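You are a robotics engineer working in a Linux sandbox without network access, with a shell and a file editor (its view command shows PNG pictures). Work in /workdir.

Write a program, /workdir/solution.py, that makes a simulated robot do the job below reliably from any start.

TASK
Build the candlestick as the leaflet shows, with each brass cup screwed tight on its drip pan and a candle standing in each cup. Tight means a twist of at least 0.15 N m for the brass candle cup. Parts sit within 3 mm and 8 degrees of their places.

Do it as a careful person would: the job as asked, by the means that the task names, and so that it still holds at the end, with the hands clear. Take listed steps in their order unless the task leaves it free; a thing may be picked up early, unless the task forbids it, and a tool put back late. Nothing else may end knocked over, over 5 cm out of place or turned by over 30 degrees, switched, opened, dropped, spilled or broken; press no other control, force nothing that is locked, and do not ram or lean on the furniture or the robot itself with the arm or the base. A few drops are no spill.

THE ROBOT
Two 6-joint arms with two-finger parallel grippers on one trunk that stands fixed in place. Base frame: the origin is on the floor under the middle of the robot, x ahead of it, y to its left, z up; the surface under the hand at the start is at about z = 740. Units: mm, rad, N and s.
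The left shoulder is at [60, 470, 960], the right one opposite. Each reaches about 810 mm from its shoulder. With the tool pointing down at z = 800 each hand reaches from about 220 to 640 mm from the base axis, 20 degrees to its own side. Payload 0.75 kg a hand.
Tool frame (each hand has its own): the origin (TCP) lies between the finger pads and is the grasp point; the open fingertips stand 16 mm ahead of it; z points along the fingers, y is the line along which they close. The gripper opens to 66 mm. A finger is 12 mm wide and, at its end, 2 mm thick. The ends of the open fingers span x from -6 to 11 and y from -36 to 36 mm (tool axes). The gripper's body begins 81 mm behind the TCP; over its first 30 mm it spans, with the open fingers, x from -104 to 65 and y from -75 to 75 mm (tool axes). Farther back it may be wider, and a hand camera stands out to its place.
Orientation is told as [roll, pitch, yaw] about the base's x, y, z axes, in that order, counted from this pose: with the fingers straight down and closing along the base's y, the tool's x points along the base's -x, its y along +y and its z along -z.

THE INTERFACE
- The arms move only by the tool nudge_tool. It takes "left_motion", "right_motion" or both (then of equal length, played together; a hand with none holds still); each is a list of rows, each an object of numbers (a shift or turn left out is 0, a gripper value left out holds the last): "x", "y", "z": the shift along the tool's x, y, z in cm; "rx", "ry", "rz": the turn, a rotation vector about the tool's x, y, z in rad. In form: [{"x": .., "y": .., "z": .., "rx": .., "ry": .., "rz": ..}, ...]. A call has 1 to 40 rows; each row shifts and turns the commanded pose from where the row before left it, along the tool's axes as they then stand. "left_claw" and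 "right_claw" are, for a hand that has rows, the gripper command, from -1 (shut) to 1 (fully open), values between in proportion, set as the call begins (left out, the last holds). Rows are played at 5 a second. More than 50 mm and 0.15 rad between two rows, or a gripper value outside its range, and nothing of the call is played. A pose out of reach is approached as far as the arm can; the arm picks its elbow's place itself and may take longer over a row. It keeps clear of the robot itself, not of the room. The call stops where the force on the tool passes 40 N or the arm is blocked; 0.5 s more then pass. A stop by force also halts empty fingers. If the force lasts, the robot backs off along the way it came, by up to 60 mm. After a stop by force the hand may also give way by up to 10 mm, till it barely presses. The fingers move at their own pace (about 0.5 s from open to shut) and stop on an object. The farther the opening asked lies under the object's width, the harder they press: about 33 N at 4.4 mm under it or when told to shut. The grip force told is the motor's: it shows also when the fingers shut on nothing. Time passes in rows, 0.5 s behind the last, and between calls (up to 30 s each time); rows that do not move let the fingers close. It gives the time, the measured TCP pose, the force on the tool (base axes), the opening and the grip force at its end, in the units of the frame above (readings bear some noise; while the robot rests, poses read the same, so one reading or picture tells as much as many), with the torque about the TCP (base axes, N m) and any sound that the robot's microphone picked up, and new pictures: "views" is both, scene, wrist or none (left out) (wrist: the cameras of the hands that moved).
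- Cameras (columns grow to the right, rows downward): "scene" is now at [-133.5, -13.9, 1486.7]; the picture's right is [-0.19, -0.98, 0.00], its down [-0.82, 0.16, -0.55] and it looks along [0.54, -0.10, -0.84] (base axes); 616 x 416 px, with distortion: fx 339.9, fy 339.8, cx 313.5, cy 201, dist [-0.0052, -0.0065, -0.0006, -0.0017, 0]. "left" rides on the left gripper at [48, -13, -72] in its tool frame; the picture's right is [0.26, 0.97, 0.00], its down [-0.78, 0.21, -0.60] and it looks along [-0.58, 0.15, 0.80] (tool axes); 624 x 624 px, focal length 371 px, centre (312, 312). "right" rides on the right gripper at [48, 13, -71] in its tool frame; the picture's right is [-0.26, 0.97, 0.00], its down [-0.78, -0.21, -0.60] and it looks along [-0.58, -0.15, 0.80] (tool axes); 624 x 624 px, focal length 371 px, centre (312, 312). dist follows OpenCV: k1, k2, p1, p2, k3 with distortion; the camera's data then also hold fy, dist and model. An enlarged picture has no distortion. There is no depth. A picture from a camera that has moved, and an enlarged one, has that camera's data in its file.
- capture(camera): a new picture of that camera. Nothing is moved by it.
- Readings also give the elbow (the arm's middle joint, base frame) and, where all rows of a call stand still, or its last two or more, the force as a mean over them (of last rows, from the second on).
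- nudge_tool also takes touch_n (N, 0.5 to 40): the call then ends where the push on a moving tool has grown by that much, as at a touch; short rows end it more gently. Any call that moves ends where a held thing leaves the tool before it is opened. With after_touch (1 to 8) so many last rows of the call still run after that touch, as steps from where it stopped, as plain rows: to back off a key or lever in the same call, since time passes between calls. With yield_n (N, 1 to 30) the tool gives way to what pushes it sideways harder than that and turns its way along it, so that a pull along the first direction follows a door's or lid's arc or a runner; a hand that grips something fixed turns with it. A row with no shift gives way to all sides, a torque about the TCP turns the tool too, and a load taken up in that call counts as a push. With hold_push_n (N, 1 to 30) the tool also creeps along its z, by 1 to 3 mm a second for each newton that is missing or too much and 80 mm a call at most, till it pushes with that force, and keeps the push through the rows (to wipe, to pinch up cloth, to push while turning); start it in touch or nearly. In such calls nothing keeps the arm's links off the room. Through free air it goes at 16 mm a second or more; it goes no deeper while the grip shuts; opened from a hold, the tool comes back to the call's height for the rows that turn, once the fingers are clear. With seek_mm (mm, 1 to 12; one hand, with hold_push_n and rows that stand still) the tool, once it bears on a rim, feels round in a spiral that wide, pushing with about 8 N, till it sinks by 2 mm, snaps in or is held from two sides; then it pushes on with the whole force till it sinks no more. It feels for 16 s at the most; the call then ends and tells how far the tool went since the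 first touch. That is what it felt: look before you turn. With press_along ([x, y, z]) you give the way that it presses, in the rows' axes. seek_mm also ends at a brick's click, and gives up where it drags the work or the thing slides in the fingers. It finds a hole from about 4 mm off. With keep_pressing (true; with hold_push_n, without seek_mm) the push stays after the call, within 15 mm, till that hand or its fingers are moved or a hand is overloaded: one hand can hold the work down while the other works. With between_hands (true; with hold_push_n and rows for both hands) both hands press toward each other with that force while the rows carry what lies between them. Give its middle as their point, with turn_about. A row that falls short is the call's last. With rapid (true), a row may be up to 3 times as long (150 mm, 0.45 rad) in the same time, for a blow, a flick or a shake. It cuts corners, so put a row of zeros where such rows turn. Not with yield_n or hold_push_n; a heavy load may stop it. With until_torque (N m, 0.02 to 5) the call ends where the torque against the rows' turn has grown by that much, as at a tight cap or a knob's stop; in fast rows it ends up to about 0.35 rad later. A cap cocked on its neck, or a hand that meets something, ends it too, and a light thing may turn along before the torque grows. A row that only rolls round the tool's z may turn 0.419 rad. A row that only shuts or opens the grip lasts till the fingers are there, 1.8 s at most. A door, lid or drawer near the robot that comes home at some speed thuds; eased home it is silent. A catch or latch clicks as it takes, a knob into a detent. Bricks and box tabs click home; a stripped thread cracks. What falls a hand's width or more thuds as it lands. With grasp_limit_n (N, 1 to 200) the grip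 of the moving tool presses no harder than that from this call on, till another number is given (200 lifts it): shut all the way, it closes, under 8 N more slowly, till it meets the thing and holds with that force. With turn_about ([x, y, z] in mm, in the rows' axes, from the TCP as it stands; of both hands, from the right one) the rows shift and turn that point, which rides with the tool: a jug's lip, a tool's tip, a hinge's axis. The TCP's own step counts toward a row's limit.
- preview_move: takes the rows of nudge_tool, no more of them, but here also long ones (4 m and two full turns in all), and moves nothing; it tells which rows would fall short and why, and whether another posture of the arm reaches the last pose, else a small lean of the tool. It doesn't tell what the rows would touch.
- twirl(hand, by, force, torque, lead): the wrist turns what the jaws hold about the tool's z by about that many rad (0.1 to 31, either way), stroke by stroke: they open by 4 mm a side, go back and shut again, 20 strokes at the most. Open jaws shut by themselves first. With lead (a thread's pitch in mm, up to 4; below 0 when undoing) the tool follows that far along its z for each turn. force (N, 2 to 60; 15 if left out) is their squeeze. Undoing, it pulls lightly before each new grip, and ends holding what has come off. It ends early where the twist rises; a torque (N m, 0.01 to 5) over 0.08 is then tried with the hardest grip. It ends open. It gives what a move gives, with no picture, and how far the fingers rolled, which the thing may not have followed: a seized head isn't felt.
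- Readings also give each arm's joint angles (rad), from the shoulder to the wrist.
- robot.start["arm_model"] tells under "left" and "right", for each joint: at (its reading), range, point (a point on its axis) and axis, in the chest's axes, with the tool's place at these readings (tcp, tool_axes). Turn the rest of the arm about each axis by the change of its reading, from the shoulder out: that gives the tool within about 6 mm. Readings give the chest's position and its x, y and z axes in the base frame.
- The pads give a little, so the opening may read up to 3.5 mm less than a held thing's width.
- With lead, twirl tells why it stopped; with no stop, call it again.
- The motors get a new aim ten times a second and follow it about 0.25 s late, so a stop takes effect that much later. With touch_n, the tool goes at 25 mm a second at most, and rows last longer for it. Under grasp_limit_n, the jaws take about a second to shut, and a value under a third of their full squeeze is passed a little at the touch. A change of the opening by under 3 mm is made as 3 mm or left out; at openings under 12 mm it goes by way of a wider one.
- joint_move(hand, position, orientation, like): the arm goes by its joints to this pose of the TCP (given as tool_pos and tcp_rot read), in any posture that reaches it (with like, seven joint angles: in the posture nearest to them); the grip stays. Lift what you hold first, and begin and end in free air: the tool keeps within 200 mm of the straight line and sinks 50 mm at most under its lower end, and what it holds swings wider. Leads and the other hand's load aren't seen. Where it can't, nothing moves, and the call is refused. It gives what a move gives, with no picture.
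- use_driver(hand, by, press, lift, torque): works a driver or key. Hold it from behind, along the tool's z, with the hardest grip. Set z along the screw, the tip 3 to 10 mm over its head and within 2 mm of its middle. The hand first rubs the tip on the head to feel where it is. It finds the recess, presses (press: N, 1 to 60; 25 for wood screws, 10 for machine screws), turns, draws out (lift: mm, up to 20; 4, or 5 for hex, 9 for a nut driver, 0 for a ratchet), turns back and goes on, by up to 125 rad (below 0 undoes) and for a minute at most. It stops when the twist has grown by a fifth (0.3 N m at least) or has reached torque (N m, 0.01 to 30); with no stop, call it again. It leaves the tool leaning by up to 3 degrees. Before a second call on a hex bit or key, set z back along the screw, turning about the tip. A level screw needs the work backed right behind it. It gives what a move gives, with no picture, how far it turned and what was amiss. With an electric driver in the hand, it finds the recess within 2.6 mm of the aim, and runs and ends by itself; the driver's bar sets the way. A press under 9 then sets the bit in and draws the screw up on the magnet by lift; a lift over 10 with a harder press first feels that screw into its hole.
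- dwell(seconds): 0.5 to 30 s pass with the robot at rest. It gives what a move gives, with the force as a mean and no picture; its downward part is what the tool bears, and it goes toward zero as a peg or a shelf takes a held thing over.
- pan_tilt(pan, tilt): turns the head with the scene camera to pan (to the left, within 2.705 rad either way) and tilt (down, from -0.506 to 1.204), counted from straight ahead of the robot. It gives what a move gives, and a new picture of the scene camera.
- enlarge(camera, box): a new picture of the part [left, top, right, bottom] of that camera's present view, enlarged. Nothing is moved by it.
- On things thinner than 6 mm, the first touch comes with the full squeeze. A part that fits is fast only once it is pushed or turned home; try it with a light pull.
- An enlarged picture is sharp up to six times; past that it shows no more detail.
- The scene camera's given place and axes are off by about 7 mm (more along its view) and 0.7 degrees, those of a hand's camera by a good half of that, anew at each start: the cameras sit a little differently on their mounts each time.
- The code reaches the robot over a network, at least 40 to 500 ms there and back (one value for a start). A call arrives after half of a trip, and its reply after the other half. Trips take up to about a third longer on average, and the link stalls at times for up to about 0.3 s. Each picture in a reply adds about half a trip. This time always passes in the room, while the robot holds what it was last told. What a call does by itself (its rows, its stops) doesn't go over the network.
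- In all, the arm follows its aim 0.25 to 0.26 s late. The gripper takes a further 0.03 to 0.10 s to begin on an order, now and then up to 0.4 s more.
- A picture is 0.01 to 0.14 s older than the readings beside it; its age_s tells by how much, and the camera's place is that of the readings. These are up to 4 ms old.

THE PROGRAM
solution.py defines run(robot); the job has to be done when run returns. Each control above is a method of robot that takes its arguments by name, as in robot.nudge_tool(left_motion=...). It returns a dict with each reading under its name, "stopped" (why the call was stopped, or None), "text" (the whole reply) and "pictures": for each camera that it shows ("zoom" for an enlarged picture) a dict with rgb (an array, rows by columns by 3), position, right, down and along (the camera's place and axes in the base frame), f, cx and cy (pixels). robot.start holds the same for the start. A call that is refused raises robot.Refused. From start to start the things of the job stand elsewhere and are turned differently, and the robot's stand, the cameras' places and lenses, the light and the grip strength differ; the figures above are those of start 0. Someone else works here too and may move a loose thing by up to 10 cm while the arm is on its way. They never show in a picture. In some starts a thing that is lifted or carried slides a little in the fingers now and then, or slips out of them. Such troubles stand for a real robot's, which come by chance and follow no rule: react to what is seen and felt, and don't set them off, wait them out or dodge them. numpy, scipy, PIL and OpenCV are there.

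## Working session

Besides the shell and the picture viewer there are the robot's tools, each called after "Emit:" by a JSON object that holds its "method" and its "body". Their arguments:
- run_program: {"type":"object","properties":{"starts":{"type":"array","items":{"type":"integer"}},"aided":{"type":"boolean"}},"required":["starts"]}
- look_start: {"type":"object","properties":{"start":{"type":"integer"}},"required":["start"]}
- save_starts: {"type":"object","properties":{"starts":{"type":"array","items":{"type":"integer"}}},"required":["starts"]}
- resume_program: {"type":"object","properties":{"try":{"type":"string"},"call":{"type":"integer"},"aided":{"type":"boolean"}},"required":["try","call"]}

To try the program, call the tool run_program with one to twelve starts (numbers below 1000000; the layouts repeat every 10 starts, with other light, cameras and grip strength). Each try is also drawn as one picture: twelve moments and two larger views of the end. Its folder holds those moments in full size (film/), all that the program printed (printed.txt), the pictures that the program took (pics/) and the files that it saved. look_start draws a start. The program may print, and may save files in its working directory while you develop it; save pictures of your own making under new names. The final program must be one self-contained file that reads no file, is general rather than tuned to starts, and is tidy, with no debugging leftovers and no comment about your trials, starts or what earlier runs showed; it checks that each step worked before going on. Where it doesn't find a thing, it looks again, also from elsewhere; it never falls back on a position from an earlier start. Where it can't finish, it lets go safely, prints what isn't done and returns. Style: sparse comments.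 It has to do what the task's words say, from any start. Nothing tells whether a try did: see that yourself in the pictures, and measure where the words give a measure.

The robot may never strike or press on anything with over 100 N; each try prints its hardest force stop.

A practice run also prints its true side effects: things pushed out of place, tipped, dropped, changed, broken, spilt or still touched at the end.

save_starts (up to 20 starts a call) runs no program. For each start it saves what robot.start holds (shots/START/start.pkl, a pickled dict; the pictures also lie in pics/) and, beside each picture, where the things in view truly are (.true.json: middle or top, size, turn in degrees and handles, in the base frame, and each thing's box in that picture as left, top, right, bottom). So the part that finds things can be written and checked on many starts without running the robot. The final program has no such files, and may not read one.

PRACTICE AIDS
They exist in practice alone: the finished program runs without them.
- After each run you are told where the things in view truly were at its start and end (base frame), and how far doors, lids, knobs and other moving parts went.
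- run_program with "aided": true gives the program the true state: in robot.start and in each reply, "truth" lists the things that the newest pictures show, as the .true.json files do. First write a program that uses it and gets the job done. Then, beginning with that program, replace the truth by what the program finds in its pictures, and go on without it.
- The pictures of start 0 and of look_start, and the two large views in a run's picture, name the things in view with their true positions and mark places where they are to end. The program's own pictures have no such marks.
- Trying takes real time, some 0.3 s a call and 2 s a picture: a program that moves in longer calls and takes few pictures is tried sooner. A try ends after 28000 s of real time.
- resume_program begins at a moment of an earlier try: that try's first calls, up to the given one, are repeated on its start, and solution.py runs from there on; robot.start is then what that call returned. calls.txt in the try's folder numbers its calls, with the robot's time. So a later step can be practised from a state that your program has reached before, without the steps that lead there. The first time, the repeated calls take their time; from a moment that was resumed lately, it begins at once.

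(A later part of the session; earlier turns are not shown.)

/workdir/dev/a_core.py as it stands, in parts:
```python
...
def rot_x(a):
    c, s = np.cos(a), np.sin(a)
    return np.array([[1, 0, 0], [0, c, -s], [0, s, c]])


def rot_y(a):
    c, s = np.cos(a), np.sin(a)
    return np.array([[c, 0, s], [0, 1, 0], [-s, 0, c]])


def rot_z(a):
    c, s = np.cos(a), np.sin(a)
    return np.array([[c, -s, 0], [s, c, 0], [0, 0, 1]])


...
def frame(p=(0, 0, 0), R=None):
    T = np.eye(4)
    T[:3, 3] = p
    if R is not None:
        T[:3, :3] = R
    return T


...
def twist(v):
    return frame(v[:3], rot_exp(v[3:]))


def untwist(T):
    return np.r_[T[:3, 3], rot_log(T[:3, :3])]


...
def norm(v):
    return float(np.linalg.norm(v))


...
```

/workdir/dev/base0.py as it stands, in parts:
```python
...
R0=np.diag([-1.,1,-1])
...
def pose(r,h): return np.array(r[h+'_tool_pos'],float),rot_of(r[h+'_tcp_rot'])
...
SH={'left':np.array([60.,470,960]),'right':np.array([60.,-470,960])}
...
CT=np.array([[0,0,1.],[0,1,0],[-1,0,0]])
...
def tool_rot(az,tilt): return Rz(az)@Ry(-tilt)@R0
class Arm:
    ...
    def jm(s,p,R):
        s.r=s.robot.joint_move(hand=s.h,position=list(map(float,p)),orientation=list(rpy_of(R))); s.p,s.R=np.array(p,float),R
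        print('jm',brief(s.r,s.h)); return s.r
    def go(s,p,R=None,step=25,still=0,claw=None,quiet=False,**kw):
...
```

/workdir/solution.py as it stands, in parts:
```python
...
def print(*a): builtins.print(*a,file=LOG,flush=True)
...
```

```bash
cd /workdir && cat > k2.py <<'E'
for f in('a_core','c_shapes','d_edges','dbg'): exec(open(f'/workdir/dev/{f}.py').read())
from scipy.optimize import least_squares
ns={}; exec(open('dev/base0.py').read(),ns); SH=ns['SH']; CT=ns['CT']
D=pickle.load(open('D.pkl','rb'))
def chain(h,q,L=(0,0,0)):
    s=1 if h=='right' else -1
    A=rot_z(s*q[0]); e=SH[h]+A@rot_y(q[1]+0.1974-np.pi/2)@[305.9+L[0],0,0]
    B=A@rot_y(q[1]+q[2]-np.pi/2); w=e+B@[300+L[1],0,0]
    B4=B@rot_x(s*q[3]); R=B4@rot_y(q[4])@rot_x(s*q[5])@CT
    return frame(w+(200+L[2])*R[:,2],R),e,w,A[:,1],B[:,0],B4[:,1]
def grav(h,q):
    T,e,w,ay,bx,b4=chain(h,q); s=1 if h=='right' else -1
    pts=[(SH[h]*.4+e*.6,.8),((e+w)/2,.9),(w+T[:3,2]*80-T[:3,0]*10,.8)]
    t=lambda o,ax,P:sum(np.cross(p-o,[0,0,-9.81*m])@ax for p,m in P)/1000
    return np.array([0,t(SH[h],ay,pts),t(e,ay,pts[1:]),t(w,s*bx,pts[2:]),t(w,b4,pts[2:]),t(w,s*T[:3,2],pts[2:])])
def model(h,q,x):
    return frame(SH[h])@twist(x['base'])@frame(-SH[h])@chain(h,q+x['b']+x['k']*grav(h,q)+x['g']*(q-QM),x['L'])[0]@twist(x['m'])
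QM=np.array([.6,.2,1.6,0,1.3,0])
SZ=dict(b=[.06]*6,m=[3,3,3,.01,.01,.01],k=[.02,.02,.02,.05,.05,.05],base=[5,5,5,.01,.01,.01],L=[3,3,3],g=[.02]*6)
for use in(['b'],['b','m'],['b','m','k'],['b','m','base','L'],['b','m','g'],['b','m','k','base','L','g']):
    print('==',use); tot=[]
    for key,o in D.items():
        if len(o)<6: continue
        def unpack(z):
            x={k:np.zeros(len(v)) for k,v in SZ.items()}; i=0
            for k in use: x[k]=z[i:i+len(SZ[k])]*SZ[k]; i+=len(SZ[k])
            return x
        def errs(z):
            x=unpack(z); return np.array([untwist(inv(model(key[1],q[[0,1,3,4,5,6]],x))@true) for q,told,true,*_ in o])
        s=least_squares(lambda z:np.r_[(errs(z)/[.3,.3,.3,.0015,.0015,.0015]).ravel(),z],np.zeros(sum(len(SZ[k]) for k in use)),loss='soft_l1')
        e=errs(s.x)*[1,1,1,57.3,57.3,57.3]; tot+=list(e); x=unpack(s.x)
        if use in(['b','m'],['b','m','k']): print(key,len(o),'b',(x['b']*1000).round(),'m',(x['m']*[1,1,1,57,57,57]).round(1),'k',(x['k']*1000).round(1),e.std(0))
    print(np.median(np.abs(tot),0)*1.48,np.std(tot,0))
E
python3 k2.py
```

```text
== ['b']
[1.63 1.4  0.65 0.1  0.11 0.06] [2.1  1.88 1.67 0.13 0.23 0.09]
== ['b', 'm']
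(0, 'left') 6 b [-27.  -3.   0.  70.  -4.   3.] m [ 6.4 -0.5  0.5 -0.1 -0.  -0. ] k [0. 0. 0. 0. 0. 0.] [0.28 0.83 0.58 0.07 0.03 0.03]
(0, 'right') 9 b [  1. -17.  20.  20. -33. -24.] m [ 4.3  0.7 -0.8 -0.2 -0.1 -0. ] k [0. 0. 0. 0. 0. 0.] [0.93 0.62 1.6  0.05 0.06 0.07]
(1, 'left') 9 b [-10.  -3.   1.  18.  13. -45.] m [ 2.4 -0.3  0.9 -0.1  0.1  0.1] k [0. 0. 0. 0. 0. 0.] [0.4  0.31 0.38 0.05 0.06 0.04]
(3, 'left') 8 b [-15.   3.  -4.  37.  16.  44.] m [ 2.2  1.  -0.2 -0.  -0.2 -0.1] k [0. 0. 0. 0. 0. 0.] [0.25 0.35 0.29 0.08 0.07 0.06]
(3, 'right') 11 b [-26.  -3.   5.  65.   2. -51.] m [ 4.  -1.5 -0.7  0.  -0.1 -0.1] k [0. 0. 0. 0. 0. 0.] [0.6  0.46 0.22 0.07 0.05 0.04]
(5, 'left') 6 b [ 23.   6.  -9. -51.   6. -87.] m [ 2.1  1.8  1.2 -0.3 -0.   0.1] k [0. 0. 0. 0. 0. 0.] [0.19 0.87 0.22 0.04 0.06 0.02]
(7, 'left') 10 b [ 23.  -4.   5. -35. -38. -15.] m [ 5.8 -1.6 -0.5  0.1  0.1  0. ] k [0. 0. 0. 0. 0. 0.] [1.47 1.43 0.86 0.06 0.09 0.08]
(7, 'right') 9 b [-19. -24.  19.  59. -21.  19.] m [ 3.9  1.9  3.4 -0.  -0.   0. ] k [0. 0. 0. 0. 0. 0.] [1.09 0.39 1.76 0.07 0.04 0.08]
(6, 'left') 11 b [  6.  18. -20. -51.  28. -40.] m [ 4.4 -1.5  1.   0.2  0.7  0.1] k [0. 0. 0. 0. 0. 0.] [2.01 0.64 2.29 0.2  0.57 0.17]
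[0.54 0.49 0.5  0.07 0.06 0.05] [1.1  0.75 1.27 0.1  0.22 0.09]
== ['b', 'm', 'k']
(0, 'left') 6 b [-27.  -9.  -3.  70.  -4.   3.] m [ 6.3 -0.4  0.4 -0.1 -0.1 -0. ] k [ -0.    0.8   1.1   6.   -8.3 -13.2] [0.22 0.74 0.31 0.12 0.04 0.03]
(0, 'right') 9 b [  1. -28.  11.  19. -28. -23.] m [ 3.9  0.7  0.4 -0.2 -0.2 -0. ] k [-0.   1.5  1.8 16.4  4.7 -2.8] [0.78 0.57 0.81 0.08 0.19 0.02]
(1, 'left') 9 b [-10.  -3.  11.  17.  12. -45.] m [ 2.4 -0.3  1.  -0.1  0.1  0.1] k [-0.  -0.  -2.7 -1.3  4.8 30.1] [0.38 0.32 0.38 0.05 0.05 0.03]
(3, 'left') 8 b [-15.   6.  20.  37.  15.  44.] m [ 2.4  0.9 -0.5 -0.  -0.2 -0.1] k [ 0.  -0.3 -6.8 -6.4  5.5  9.6] [0.27 0.3  0.26 0.07 0.06 0.06]
(3, 'right') 11 b [-26.  -2.  18.  64.   0. -51.] m [ 4.3 -1.2 -0.8 -0.  -0.  -0.1] k [  0.    0.   -3.6 -22.4   5.3  -8.3] [0.55 0.46 0.19 0.05 0.06 0.03]
(5, 'left') 6 b [ 23.   6.  36. -51.   5. -87.] m [ 2.4  1.8  1.2 -0.3  0.   0.1] k [  0.    0.1 -12.2 -18.6  11.7  -4.1] [0.21 0.57 0.07 0.09 0.07 0.01]
(7, 'left') 10 b [ 22. -17.  -7. -35. -34. -16.] m [ 5.4 -1.8  1.5  0.1  0.   0. ] k [ -0.    1.3   2.7  15.6  11.6 -17.9] [1.29 1.35 0.34 0.07 0.12 0.04]
(7, 'right') 9 b [-20. -43.  27.  59. -18.  19.] m [ 3.7  2.3  6.  -0.  -0.   0. ] k [ -0.    2.3  -3.3   1.3  35.1 -31.8] [1.22 0.39 0.47 0.04 0.11 0.09]
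(6, 'left') 11 b [  7.  36. -50. -50.  33. -41.] m [ 3.6 -1.3  0.5  0.2  0.4  0.1] k [-0.  -3.1  8.5 -4.7 -4.9  0.1] [1.17 0.61 0.77 0.2  0.89 0.17]
[0.48 0.45 0.28 0.06 0.07 0.04] [0.86 0.69 0.49 0.1  0.35 0.08]
== ['b', 'm', 'base', 'L']
[0.13 0.2  0.21 0.04 0.04 0.04] [0.57 0.3  0.25 0.07 0.22 0.07]
== ['b', 'm', 'g']
[0.39 0.32 0.26 0.06 0.07 0.04] [0.85 0.48 0.55 0.1  0.32 0.08]
== ['b', 'm', 'k', 'base', 'L', 'g']
[0.11 0.16 0.17 0.05 0.04 0.03] [0.43 0.29 0.2  0.07 0.24 0.06]
```

```bash
cd /workdir && python3 - <<'E'
s=open('k2.py').read()
s=s.replace("twist(x['base'])","twist(np.r_[x['bt'],x['br']])").replace("base=[5,5,5,.01,.01,.01]","bt=[8,8,8],br=[.01,.01,.01]")
s=s.replace("(['b'],['b','m'],['b','m','k'],['b','m','base','L'],['b','m','g'],['b','m','k','base','L','g'])","(['b','m','bt'],['b','m','br'],['b','m','L'],['b','m','bt','br'],['b','m','bt','L'],['b','m','bt','k'])")
s=s.replace("if use in(['b','m'],['b','m','k']): print(key,len(o),'b',(x['b']*1000).round(),'m',(x['m']*[1,1,1,57,57,57]).round(1),'k',(x['k']*1000).round(1),e.std(0))","if 'bt' in use and len(use)==3 or 'k' in use: print(key,len(o),'b',(x['b']*1000).round(),'m',(x['m']*[1,1,1,57,57,57]).round(1),'bt',x['bt'].round(1),(x['k']*1e3).round(),e.std(0))")
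open('k2.py','w').write(s)
E
python3 k2.py
```

```text
== ['b', 'm', 'bt']
(0, 'left') 6 b [-22.   2.  -4.  69.  -5.   8.] m [ 4.9 -0.6  0.3 -0.1  0.  -0. ] bt [-0.7  3.9  0.5] [0. 0. 0. 0. 0. 0.] [0.11 0.17 0.22 0.03 0.04 0.03]
(0, 'right') 9 b [ -4.  -1.  -8.  20. -23. -28.] m [ 3.4  0.4 -1.5 -0.2 -0.  -0. ] bt [-6.3 -2.7 -2.7] [0. 0. 0. 0. 0. 0.] [0.25 0.21 0.27 0.04 0.06 0.04]
(1, 'left') 9 b [ -5.  -3.   3.  17.  10. -39.] m [ 2.3 -0.7  2.3 -0.1  0.1  0.1] bt [1.7 2.1 2.2] [0. 0. 0. 0. 0. 0.] [0.09 0.18 0.36 0.05 0.04 0.03]
(3, 'left') 8 b [-15.   2.  -0.  37.  13.  45.] m [ 2.4  1.   0.3 -0.  -0.2 -0.1] bt [ 0.7 -0.3  1.2] [0. 0. 0. 0. 0. 0.] [0.21 0.35 0.29 0.07 0.07 0.06]
(3, 'right') 11 b [-18.  -5.   8.  64.   0. -43.] m [ 3.2 -0.8 -0.4  0.  -0.  -0.1] bt [ 2.6 -3.7  0. ] [0. 0. 0. 0. 0. 0.] [0.18 0.18 0.15 0.05 0.04 0.03]
(5, 'left') 6 b [ 17.  -3.   6. -51.   0. -92.] m [ 2.3  1.6  1.5 -0.3  0.   0.1] bt [-0.3 -3.5  0.4] [0. 0. 0. 0. 0. 0.] [0.07 0.07 0.16 0.03 0.03 0.02]
(7, 'left') 10 b [ 13.   4.  -6. -34. -38. -25.] m [5.  0.8 0.9 0.1 0.1 0. ] bt [-7.3 -1.4  1.7] [0. 0. 0. 0. 0. 0.] [0.31 0.28 0.35 0.06 0.06 0.07]
(7, 'right') 9 b [-17.  -2.  -0.  59. -25.  21.] m [ 2.4  0.6 -0.  -0.   0.   0. ] bt [-4.8 -4.5  0.1] [0. 0. 0. 0. 0. 0.] [0.23 0.25 0.24 0.06 0.04 0.07]
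(6, 'left') 11 b [ 11.   2.  -5. -50.  31. -38.] m [ 5.4  0.2 -0.3  0.1  0.6  0.1] bt [ 4.8 -4.1 -1.9] [0. 0. 0. 0. 0. 0.] [1.41 0.72 0.39 0.17 0.57 0.15]
[0.2  0.19 0.24 0.06 0.05 0.04] [0.58 0.34 0.29 0.08 0.22 0.07]
== ['b', 'm', 'br']
[0.54 0.47 0.44 0.06 0.06 0.05] [1.09 0.74 1.22 0.09 0.23 0.07]
== ['b', 'm', 'L']
[0.43 0.32 0.25 0.06 0.05 0.05] [0.9  0.58 0.39 0.09 0.22 0.08]
== ['b', 'm', 'bt', 'br']
[0.16 0.2  0.23 0.04 0.04 0.05] [0.57 0.31 0.27 0.07 0.22 0.07]
== ['b', 'm', 'bt', 'L']
[0.14 0.19 0.23 0.06 0.05 0.04] [0.59 0.34 0.27 0.08 0.22 0.07]
== ['b', 'm', 'bt', 'k']
(0, 'left') 6 b [-22.   1. -20.  69.  -5.   8.] m [ 5.  -0.7 -0.2 -0.   0.  -0. ] bt [-0.6  3.8 -0.1] [ 0.  0.  4. -5. -8. -5.] [0.15 0.17 0.16 0.03 0.01 0.03]
(0, 'right') 9 b [ -4.  -1. -16.  20. -23. -27.] m [ 3.2  0.5 -0.6 -0.2 -0.1 -0. ] bt [-6.3 -2.8 -1.6] [ 0. -0.  2. 11.  8.  2.] [0.24 0.22 0.27 0.03 0.06 0.03]
(1, 'left') 9 b [ -5.   2.   3.  17.   7. -39.] m [ 2.2 -0.6  2.7 -0.1  0.1  0.1] bt [0.9 2.5 3.5] [-0. -0. -0. -0.  1. 10.] [0.08 0.12 0.31 0.04 0.04 0.03]
(3, 'left') 8 b [-14.   6.  19.  37.  12.  45.] m [ 2.4  0.8  0.1 -0.  -0.2 -0.1] bt [0.4 0.2 1.4] [ 0. -0. -6. -4.  5.  7.] [0.23 0.32 0.25 0.07 0.06 0.06]
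(3, 'right') 11 b [-18.  -5.  15.  64.   1. -43.] m [ 3.4 -0.7 -0.9 -0.   0.  -0.1] bt [ 2.4 -3.6 -0.8] [ -0.   0.  -2. -10.  -1.  -7.] [0.2  0.16 0.13 0.04 0.04 0.03]
(5, 'left') 6 b [ 17.  -4.  10. -52.   0. -92.] m [ 2.2  1.5  2.  -0.2 -0.   0.1] bt [-0.3 -3.7  0.7] [-0.  0. -1.  9.  4. -1.] [0.06 0.07 0.17 0.02 0.01 0.02]
(7, 'left') 10 b [ 12.  -1.  16. -34. -36. -26.] m [5.1 0.8 1.2 0.1 0.  0. ] bt [-6.9 -2.   1.3] [-0.  0. -6. 10.  6.  0.] [0.28 0.28 0.33 0.07 0.07 0.04]
(7, 'right') 9 b [-17.   2.   6.  59. -26.  21.] m [ 2.4  0.5 -0.7 -0.   0.   0. ] bt [-5.4 -4.8 -0. ] [-0. -0. -2. -8. -1. 10.] [0.17 0.27 0.2  0.07 0.05 0.06]
(6, 'left') 11 b [ 11.   5. -15. -50.  31. -38.] m [4.4 0.2 0.2 0.1 0.4 0.1] bt [ 5.  -4.1 -0.5] [-0. -0.  4. -5. -1. -1.] [1.23 0.73 0.38 0.17 0.61 0.15]
[0.18 0.18 0.18 0.06 0.05 0.03] [0.51 0.34 0.27 0.08 0.24 0.07]
```

```bash
cd /workdir
cat dev/base0.py > solution.py && cat >> solution.py <<'E'
import builtins
LOG=open('log.txt','w')
def print(*a): builtins.print(*a,file=LOG,flush=True)
def run(robot):
    a=Arm(robot,'right'); Arm(robot,'left').jm([280,500,1060],R0)
    az=0.85; R=tool_rot(az,0); rad=np.array([np.cos(az),np.sin(az),0]); tan=np.array([-rad[1],rad[0],0]); Z=np.array([0,0,1.]); B=np.stack([rad,tan,Z])
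    P=SH['right']*[1,1,0]+rad*480+Z*990
    def step(d,n=1,still=0,**kw):
        r=a.go(a.p+np.array(d)@B,step=np.linalg.norm(d)/n+1e-6,still=still,quiet=True,**kw); p,Rm=pose(r,'right')
        print(np.round(B@(a.p-P),1),'meas',np.round(B@(p-P),1),'err',np.round(B@(p-a.p),1),np.round(Rot.from_matrix(Rm@R.T).as_rotvec()@B.T*1000),r['right_ft_force'],r['time_s'],r['stopped'] or '')
    a.jm(P,R)
    for name,seq in [('down 3',[(0,0,-3)]*10),('down1',[(0,0,-1)]*8),('tan+',[(0,.7,0)]*9),('tan-',[(0,-.7,0)]*9),('down+tan',[(0,.5,-3)]*4+[(0,-.5,-3)]*5)]:
        print(name)
        for d in seq: step(d)
    for rep in range(3):
        print('rep'); step((0,0,60),3); step((0,0,-40),4); step((0,0,-10),2); step((0,0,-5),2); step((0,0,-5),2)
    for rep in range(2):
        print('rep slow'); step((0,0,60),3); step((0,0,-40),10); step((0,0,-10),8); step((0,0,-5),8); step((0,0,-5),8,still=5)
    print('rad')
    for d in [(1,0,0)]*10+[(-1,0,0)]*10: step(d)
E
```

```text
(no output)
```

Emit:
{"method": "run_program", "body": {"starts": [0], "aided": true}}

```text
start 0: the program ran to its end; ended at 115 s after 92 calls; force stops 0; side effects: none; picture: runs/010_start0/film.png
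truly, at the start (base frame, mm): candlestick foot middle [556.0, -28.0, 819.0], turned -9.0 degrees; iron ball middle [675.0, -402.0, 760.0], turned 21.0 degrees; long candle arm middle [310.0, -45.0, 769.0], turned -90.0 degrees; brass spacer middle [622.0, -162.0, 757.0], turned -176.0 degrees; short candle arm middle [377.0, 124.0, 767.0], turned 175.0 degrees; drip pan middle [345.0, 299.0, 745.0], turned 69.0 degrees; beeswax candle middle [377.0, -75.0, 779.0], turned -37.0 degrees; drip pan middle [626.0, 253.0, 745.0], turned -19.0 degrees; beeswax candle middle [344.0, -313.0, 779.0], turned 104.0 degrees; drip pan middle [529.0, 264.0, 745.0], turned 25.0 degrees; beeswax candle middle [526.0, -342.0, 779.0], turned -162.0 degrees; drip pan middle [387.0, 200.0, 745.0], turned 64.0 degrees; beeswax candle middle [481.0, -221.0, 779.0], turned -45.0 degrees; drip pan middle [534.0, 181.0, 745.0], turned -3.0 degrees; beeswax candle middle [517.0, -134.0, 779.0], turned -18.0 degrees; brass candle cup middle [404.0, 29.0, 753.0], turned -19.0 degrees
truly, at the end (base frame, mm): candlestick foot middle [556.0, -28.0, 819.0], turned -9.0 degrees; iron ball middle [675.0, -402.0, 760.0], turned 21.0 degrees; long candle arm middle [310.0, -45.0, 769.0], turned -90.0 degrees; short candle arm middle [377.0, 124.0, 767.0], turned 175.0 degrees; drip pan middle [345.0, 299.0, 745.0], turned 69.0 degrees; beeswax candle middle [377.0, -75.0, 779.0], turned -37.0 degrees; drip pan middle [626.0, 253.0, 745.0], turned -19.0 degrees; beeswax candle middle [344.0, -313.0, 779.0], turned 104.0 degrees; drip pan middle [529.0, 264.0, 745.0], turned 25.0 degrees; beeswax candle middle [526.0, -342.0, 779.0], turned -162.0 degrees; drip pan middle [387.0, 200.0, 745.0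], turned 64.0 degrees; beeswax candle middle [481.0, -221.0, 779.0], turned -45.0 degrees; drip pan middle [534.0, 181.0, 745.0], turned -3.0 degrees; beeswax candle middle [517.0, -134.0, 779.0], turned -18.0 degrees; brass candle cup middle [404.0, 29.0, 753.0], turned -19.0 degrees; brass candle cup middle [382.0, -201.0, 753.0], turned 27.0 degrees
```

```bash
cd /workdir && tail -n +3 runs/010_start0/log.txt | tr -s ' '
```

```text
down 3
[ 0. 0. -3.] meas [-2. -1. -6.9] err [-2. -1. -3.9] [ 0. 16. -4.] [-3.5, -5.8, 0.7] 4.6 
[ 0. 0. -6.] meas [-0.5 -0.6 -7.9] err [-0.5 -0.6 -1.9] [ 0. 8. -4.] [0.6, -0.2, 3.1] 5.6 
[ 0. 0. -9.] meas [ -0.5 -0.7 -10.2] err [-0.5 -0.7 -1.2] [ 0. 7. -2.] [2.0, 3.1, 4.4] 6.7 
[ 0. 0. -12.] meas [ 0. -0.8 -13.8] err [ 0. -0.8 -1.8] [ 0. 7. -2.] [1.4, 1.9, 4.7] 7.7 
[ 0. 0. -15.] meas [ -0. -0.6 -15.8] err [-0. -0.6 -0.8] [ 0. 7. -2.] [2.1, 2.1, 4.0] 8.7 
[ 0. 0. -18.] meas [ -1. -0.5 -19.6] err [-1. -0.5 -1.6] [ 0. 9. -2.] [1.9, 2.1, 4.5] 9.7 
[ 0. 0. -21.] meas [ -0.5 -0.6 -22. ] err [-0.5 -0.6 -1. ] [ 0. 7. -2.] [1.2, 1.9, 4.0] 10.7 
[ 0. 0. -24.] meas [ -0.2 -0.5 -25.5] err [-0.2 -0.5 -1.5] [ 0. 7. -2.] [1.2, 1.0, 5.1] 11.7 
[ 0. 0. -27.] meas [ 0.2 -0.5 -28. ] err [ 0.2 -0.5 -1. ] [ 0. 7. -2.] [2.4, 2.3, 4.1] 12.7 
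[ 0. 0. -30.] meas [ -0.7 -0.5 -31.6] err [-0.7 -0.5 -1.6] [ 0. 9. -2.] [2.3, 1.9, 4.0] 13.8 
down1
[ 0. 0. -31.] meas [ -1. -0.4 -32.7] err [-1. -0.4 -1.7] [ 0. 9. -2.] [3.0, 2.3, 3.4] 14.8 
[ 0. 0. -32.] meas [ -0.6 -0.4 -33.3] err [-0.6 -0.4 -1.3] [ 0. 7. -2.] [2.1, 2.4, 4.1] 15.8 
[ 0. 0. -33.] meas [ -1. -0.5 -34.9] err [-1. -0.5 -1.9] [ 0. 9. -2.] [1.4, 2.0, 3.7] 16.8 
[ 0. 0. -34.] meas [ -0.7 -0.3 -35.4] err [-0.7 -0.3 -1.4] [ 0. 7. -2.] [0.8, 1.4, 4.0] 17.8 
[ 0. 0. -35.] meas [ -0.7 -0.4 -36.4] err [-0.7 -0.4 -1.4] [ 0. 9. -2.] [1.0, 0.7, 4.1] 18.9 
[ 0. 0. -36.] meas [ -0.4 -0.2 -37. ] err [-0.4 -0.2 -1. ] [ 0. 7. -2.] [1.3, 0.6, 4.1] 19.9 
[ 0. 0. -37.] meas [ -0.2 -0.1 -38.1] err [-0.2 -0.1 -1.1] [ 0. 7. -2.] [1.7, 1.3, 4.3] 20.9 
[ 0. 0. -38.] meas [ -0.2 -0.1 -38.8] err [-0.2 -0.1 -0.8] [ 0. 7. -2.] [0.4, 1.8, 4.0] 21.9 
tan+
[ -0. 0.7 -38. ] meas [ -0.4 -0.1 -39.2] err [-0.4 -0.8 -1.2] [ 0. 9. -2.] [1.6, 1.7, 4.1] 22.9 
[ -0. 1.4 -38. ] meas [ -0.6 0.2 -40.4] err [-0.6 -1.2 -2.4] [ 0. 11. -0.] [0.0, -0.7, 2.1] 24.1 
[ -0. 2.1 -38. ] meas [ -0.7 0.8 -40.7] err [-0.7 -1.3 -2.7] [ 0. 11. -0.] [-0.8, -1.3, 2.3] 25.1 
[ -0. 2.8 -38. ] meas [ -0.9 1.3 -40.7] err [-0.9 -1.5 -2.7] [ 0. 11. -0.] [0.9, -0.6, 2.5] 26.1 
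[ -0. 3.5 -38. ] meas [ -1. 1.8 -41. ] err [-1. -1.7 -3. ] [ 0. 12. -0.] [1.0, -0.2, 3.4] 27.1 
[ -0. 4.2 -38. ] meas [ -0.9 3.1 -41.3] err [-0.9 -1.1 -3.3] [ 0. 12. -0.] [1.9, 1.8, 3.2] 28.2 
[ -0. 4.9 -38. ] meas [ -1. 3.6 -41.6] err [-1. -1.3 -3.6] [-0. 14. -0.] [0.7, 0.1, 2.8] 29.2 
[ -0. 5.6 -38. ] meas [ -1.2 3.9 -42.1] err [-1.2 -1.7 -4.1] [-0. 14. 2.] [1.5, 0.4, 2.8] 30.2 
[ -0. 6.3 -38. ] meas [ -1.2 5. -42. ] err [-1.2 -1.3 -4. ] [-0. 14. -0.] [1.7, 1.2, 2.9] 31.2 
tan-
[ -0. 5.6 -38. ] meas [ -1.4 5.1 -42.3] err [-1.4 -0.5 -4.3] [-0. 16. -0.] [1.3, 2.4, 1.9] 32.2 
[ -0. 4.9 -38. ] meas [ -1.3 5.1 -42.8] err [-1.3 0.2 -4.8] [-0. 16. -0.] [0.3, 1.1, 2.7] 33.2 
[ -0. 4.2 -38. ] meas [ -1.4 5. -43. ] err [-1.4 0.8 -5. ] [-0. 16. 2.] [-2.0, -0.4, 0.9] 34.2 
[ -0. 3.5 -38. ] meas [ -1.3 5. -43.1] err [-1.3 1.5 -5.1] [-0. 16. 2.] [-1.1, -0.6, 1.9] 35.2 
[ -0. 2.8 -38. ] meas [ -1.4 4. -43.2] err [-1.4 1.2 -5.2] [-0. 16. 2.] [-2.5, -2.0, 0.7] 36.2 
[ -0. 2.1 -38. ] meas [ -1.5 3.2 -43.2] err [-1.5 1.1 -5.2] [-0. 16. 2.] [-3.8, -3.0, -0.1] 37.3 
[ -0. 1.4 -38. ] meas [ -1.5 2.8 -43.3] err [-1.5 1.4 -5.3] [-0. 16. 2.] [1.3, 2.2, 2.0] 38.3 
[ -0. 0.7 -38. ] meas [ -1.5 1.7 -43.7] err [-1.5 1. -5.7] [-0. 17. 2.] [0.1, 0.8, 2.0] 39.3 
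[ 0. 0. -38.] meas [ -1.6 1.6 -43.9] err [-1.6 1.6 -5.9] [-0. 17. 2.] [-0.8, 1.4, 2.4] 40.3 
down+tan
[ 0. 0.5 -41. ] meas [ -0.3 1.6 -44. ] err [-0.3 1.1 -3. ] [-0. 10. 2.] [2.3, 2.4, 3.5] 41.4 
[ 0. 1. -44.] meas [ 0.1 1.5 -46. ] err [ 0.1 0.5 -2. ] [-0. 7. 2.] [2.4, 2.2, 3.9] 42.4 
[ 0. 1.5 -47. ] meas [ -1.1 1.4 -49.6] err [-1.1 -0.1 -2.6] [-0. 10. 2.] [1.8, 2.4, 3.5] 43.4 
[ 0. 2. -50.] meas [ -1. 1.5 -51.4] err [-1. -0.5 -1.4] [-0. 7. 2.] [1.3, 3.1, 4.6] 44.4 
[ 0. 1.5 -53. ] meas [ -0.4 1.2 -53.7] err [-0.4 -0.3 -0.7] [-0. 7. 2.] [1.8, 1.3, 3.0] 45.4 
[ 0. 1. -56.] meas [ -0.3 1.3 -56.2] err [-0.3 0.3 -0.2] [ 0. 5. -0.] [1.7, 2.1, 5.0] 46.4 
[ 0. 0.5 -59. ] meas [ -0.1 1.4 -59.6] err [-0.1 0.9 -0.6] [-0. 7. -0.] [0.8, 1.1, 3.5] 47.4 
[ 0. 0. -62.] meas [ -0.1 1.5 -62.1] err [-0.1 1.5 -0.1] [-0. 7. -0.] [1.6, 1.6, 4.0] 48.5 
[ -0. -0.5 -65. ] meas [ -0.5 0.5 -66.5] err [-0.5 1. -1.5] [-0. 7. 2.] [1.4, 2.8, 4.2] 49.5 
rep
[-0. -0.5 -5. ] meas [ -1.7 0.4 -29.5] err [ -1.7 0.9 -24.5] [-0. 53. 2.] [-1.3, -1.4, -5.2] 50.9 
[ -0. -0.5 -45. ] meas [ -0.1 -0.1 -52.8] err [-0.1 0.4 -7.8] [-0. 23. 2.] [4.4, 5.3, 2.9] 52.5 
[ -0. -0.5 -55. ] meas [ -0.7 -0.6 -60.3] err [-0.7 -0.1 -5.3] [-0. 16. 2.] [3.1, 3.6, 3.7] 53.7 
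[ -0. -0.5 -60. ] meas [ -1.2 -0.4 -63.9] err [-1.2 0.1 -3.9] [-0. 14. -0.] [3.3, 3.1, 2.9] 54.9 
[ -0. -0.5 -65. ] meas [ -0.7 -0.3 -67.3] err [-0.7 0.2 -2.3] [-0. 7. -0.] [2.3, 2.7, 4.2] 56.1 
rep
[-0. -0.5 -5. ] meas [ -1.7 0.1 -29.9] err [ -1.7 0.6 -24.9] [-0. 52. 1.] [-2.4, -1.3, -5.5] 57.6 
[ -0. -0.5 -45. ] meas [ -0.5 -0.3 -53.4] err [-0.5 0.2 -8.4] [-0. 23. 2.] [4.6, 5.3, 2.7] 59.2 
[ -0. -0.5 -55. ] meas [ -0.2 -0.4 -59.8] err [-0.2 0.1 -4.8] [-0. 14. -0.] [2.8, 3.7, 3.8] 60.4 
[ -0. -0.5 -60. ] meas [ -0.4 -0.5 -62.9] err [-0.4 0. -2.9] [ 0. 11. -0.] [2.4, 2.7, 4.1] 61.6 
[ -0. -0.5 -65. ] meas [ 0.2 -0.5 -65.8] err [ 0.2 -0. -0.8] [-0. 7. -0.] [1.3, 1.7, 3.6] 62.8 
rep
[-0. -0.5 -5. ] meas [ -2.3 0.1 -30.3] err [ -2.3 0.6 -25.3] [-0. 56. 2.] [-1.0, 0.9, -5.8] 64.2 
[ -0. -0.5 -45. ] meas [ -0.5 -0.2 -53.9] err [-0.5 0.3 -8.9] [-0. 23. 2.] [4.6, 5.2, 1.8] 65.9 
[ -0. -0.5 -55. ] meas [ -0.2 -0.4 -59.8] err [-0.2 0.1 -4.8] [-0. 14. -0.] [3.1, 4.1, 3.7] 67.1 
[ -0. -0.5 -60. ] meas [ -0.7 -0.3 -63.8] err [-0.7 0.2 -3.8] [ 0. 12. -0.] [3.3, 2.5, 3.5] 68.3 
[ -0. -0.5 -65. ] meas [ -0.3 -0.4 -66.4] err [-0.3 0.1 -1.4] [-0. 7. -0.] [1.7, 2.6, 3.5] 69.5 
rep slow
[-0. -0.5 -5. ] meas [ -1.9 -0.2 -30.1] err [ -1.9 0.3 -25.1] [-0. 54. 2.] [-1.4, -0.9, -5.5] 71.0 
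[ -0. -0.5 -45. ] meas [ -0.7 -0.5 -53.9] err [-0.7 0. -8.9] [-0. 22. -0.] [4.9, 5.9, 2.6] 73.9 
[ -0. -0.5 -55. ] meas [ 0.2 -0.7 -58.8] err [ 0.2 -0.2 -3.8] [-0. 14. -0.] [3.2, 3.3, 3.5] 76.3 
[ -0. -0.5 -60. ] meas [ -0.2 -0.7 -62.4] err [-0.2 -0.2 -2.4] [ 0. 10. -0.] [3.0, 2.3, 3.7] 78.7 
[ -0. -0.5 -65. ] meas [ -0.5 -0.5 -66.5] err [-0.5 0. -1.5] [-0. 8. -0.] [0.9, 1.6, 3.7] 82.1 
rep slow
[-0. -0.5 -5. ] meas [ -2.1 -0. -30.3] err [ -2.1 0.5 -25.3] [ 1. 56. 1.] [-0.6, -0.1, -5.4] 83.5 
[ -0. -0.5 -45. ] meas [ -0.6 -0.7 -53.8] err [-0.6 -0.2 -8.8] [ 0. 23. 0.] [5.2, 5.5, 2.6] 86.4 
[ -0. -0.5 -55. ] meas [ -0.5 -0.6 -59.4] err [-0.5 -0.1 -4.4] [-0. 16. -0.] [3.2, 2.7, 4.0] 88.8 
[ -0. -0.5 -60. ] meas [ -0.4 -0.8 -63.4] err [-0.4 -0.3 -3.4] [ 0. 12. -0.] [3.4, 2.4, 3.5] 91.2 
[ -0. -0.5 -65. ] meas [ -1.5 -0.6 -67.2] err [-1.5 -0.1 -2.2] [-0. 14. -0.] [1.5, 3.3, 3.4] 94.6 
rad
[ 1. -0.5 -65. ] meas [ -1.7 -0.5 -67.5] err [-2.7 -0. -2.5] [-0. 14. -0.] [-2.0, -2.1, 2.3] 95.6 
[ 2. -0.5 -65. ] meas [ -1.7 -0.7 -68.8] err [-3.7 -0.2 -3.8] [-0. 16. -0.] [-6.7, -6.6, 0.2] 96.6 
[ 3. -0.5 -65. ] meas [ -0.8 -0.6 -69.8] err [-3.8 -0.1 -4.8] [ 0. 17. -0.] [-7.9, -10.0, -1.1] 97.6 
[ 4. -0.5 -65. ] meas [ 0. -0.8 -69.4] err [-4. -0.3 -4.4] [-0. 16. -0.] [-7.7, -9.6, -1.7] 98.6 
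[ 5. -0.5 -65. ] meas [ 1.5 -0.4 -69.5] err [-3.5 0.1 -4.5] [-0. 16. -0.] [-9.2, -8.8, -1.7] 99.7 
[ 6. -0.5 -65. ] meas [ 2.9 -0.3 -69.8] err [-3.1 0.2 -4.8] [-0. 16. -0.] [-8.2, -9.6, -2.3] 100.7 
[ 7. -0.5 -65. ] meas [ 3.5 -0.4 -69.9] err [-3.5 0.1 -4.9] [-0. 16. -0.] [-8.4, -10.2, -2.0] 101.7 
[ 8. -0.5 -65. ] meas [ 4. -0.6 -69.8] err [-4. -0.1 -4.8] [-0. 16. -0.] [-8.3, -9.0, -1.9] 102.7 
[ 9. -0.5 -65. ] meas [ 5.2 -0.6 -69.1] err [-3.8 -0.1 -4.1] [-0. 16. -0.] [-8.2, -9.7, -2.1] 103.7 
[ 10. -0.5 -65. ] meas [ 6.7 -0.7 -69.2] err [-3.3 -0.2 -4.2] [-0. 16. -0.] [-8.7, -8.7, -2.2] 104.8 
[ 9. -0.5 -65. ] meas [ 7.1 -0.5 -69.3] err [-1.9 -0. -4.3] [-0. 16. -0.] [-2.6, -2.7, 0.5] 105.8 
[ 8. -0.5 -65. ] meas [ 7. -0.6 -69.4] err [-1. -0.1 -4.4] [-0. 16. -0.] [0.5, 1.5, 1.3] 106.8 
[ 7. -0.5 -65. ] meas [ 6.9 -0.6 -69.6] err [-0.1 -0.1 -4.6] [-0. 16. -0.] [3.2, 3.5, 3.1] 107.8 
[ 6. -0.5 -65. ] meas [ 5.4 -0.6 -71.6] err [-0.6 -0.1 -6.6] [-0. 21. -0.] [4.2, 4.6, 3.6] 108.8 
[ 5. -0.5 -65. ] meas [ 3.8 -0.5 -73.9] err [-1.2 -0. -8.9] [-0. 26. -0.] [4.5, 6.3, 2.6] 109.8 
[ 4. -0.5 -65. ] meas [ 2.9 -0.8 -75. ] err [ -1.1 -0.3 -10. ] [-0. 30. 0.] [5.4, 7.2, 0.8] 110.8 
[ 3. -0.5 -65. ] meas [ 2.4 -0.5 -76.4] err [ -0.6 -0. -11.4] [-0. 30. 0.] [5.6, 6.9, 2.4] 111.9 
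[ 2. -0.5 -65. ] meas [ 0.3 -0.5 -78.6] err [ -1.7 -0. -13.6] [ 0. 36. -0.] [5.8, 8.9, 0.2] 112.9 
[ 1. -0.5 -65. ] meas [ 0. -0.5 -78.9] err [ -1. -0. -13.9] [ 0. 36. -0.] [6.7, 8.1, 1.4] 113.9 
[ -0. -0.5 -65. ] meas [ -1.7 -0.5 -80.9] err [ -1.7 -0. -15.9] [ 0. 40. -0.] [7.6, 9.0, 0.1] 114.9 
```

```bash
cd /workdir && sed -n '/id.pkl/,+0p' runs/006_start0/solution.py; sed -n 90,115p runs/006_start0/solution.py; cat t4.py
```

```text
    pickle.dump(log,open('id.pkl','wb'))
    print('real',time.time()-t0)
    log=[]
    for P in ([330,-330,1000],[460,-250,980]):
        u={}
        for h in A:
            s=-1 if h=='left' else 1
            A[h].jm(np.array(P)*[1,s,1],tool_rot(s*0.5,0.1)); u[h]=ik(h,A[h].p,A[h].R)
        u0={h:u[h].copy() for h in A}
        for k in range(30):
            kw={}; n=int(rng.integers(1,4)); still=int(rng.choice([0,0,0,3]))
            for h in A:
                amp=np.array([.012,.04,0,.025,.012,.015,.015])*rng.choice([0.15,0.5,1.3])
                un=u[h]+amp*rng.uniform(-1,1,7)+0.1*(u0[h]-u[h])
                poses=[fk(h,u[h]+(un-u[h])*(i+1)/n) for i in range(n)]
                kw[h+'_motion']=rows_to(*fk(h,u[h]),poses)+[row([0,0,0])]*still
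                u[h]=un
            r=robot.nudge_tool(**kw); log.append((dict(u),n,still,r))
    pickle.dump(log,open('id.pkl','wb'))
    print('real',time.time()-t0)
exec(open('dev/base0.py').read())
np.set_printoptions(suppress=True,linewidth=200,precision=1)
I=[0,1,3,4,5,6]
W=600;H=420
img=np.full((H*2,W*3,3),255,np.uint8)
cols=[(255,0,0),(0,160,0),(0,0,255),(200,0,200),(0,160,160)]
for si,s in enumerate([0,1,3,5,7]):
    log=pickle.load(open(f'runs/006_start{s}/id.pkl','rb'))
    for h in('left','right'):
        U=np.array([l[0][h] for l in log])[:,I]*1000; Q=np.array([ik(h,*pose(l[3],h)) for l in log])[:,I]*1000
        for j in range(6):
            sc=[8,40,25,12,12,12][j]; off=[0,-15,-5,0,-3,0][j]
            ox,oy=(j%3)*W+W//2,(j//3)*H+H//2
            cv2.line(img,(ox,oy-H//2),(ox,oy+H//2),(0,0,0)); 
            for v in range(-50,50,5 if j in(1,2) else 2):
                y=int(oy-(v-off)/sc*H/2)
                if abs(y-oy)<H/2: cv2.line(img,(ox-W//2,y),(ox+W//2-10,y),(220,220,220) if v else (0,0,0)); cv2.putText(img,str(v),(ox-W//2,y),0,0.4,(0,0,0))
            for k in range(1,60):
                if k==30: continue
                dq=Q[k,j]-Q[k-1,j]; e=U[k,j]-Q[k,j]
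                cv2.circle(img,(int(ox+dq/sc*W/2),int(oy-(e-off)/sc*H/2)),3,cols[si],-1 if k<30 else 1)
        if s in(0,) and h=='right':
            for k in range(30): print(log[k][1:3],(U[k]-U[0])[:3],(Q[k]-U[0])[:3],(U[k]-Q[k])[:3],log[k][3]['right_ft_force'])
cv2.imwrite('m.png',img)
```

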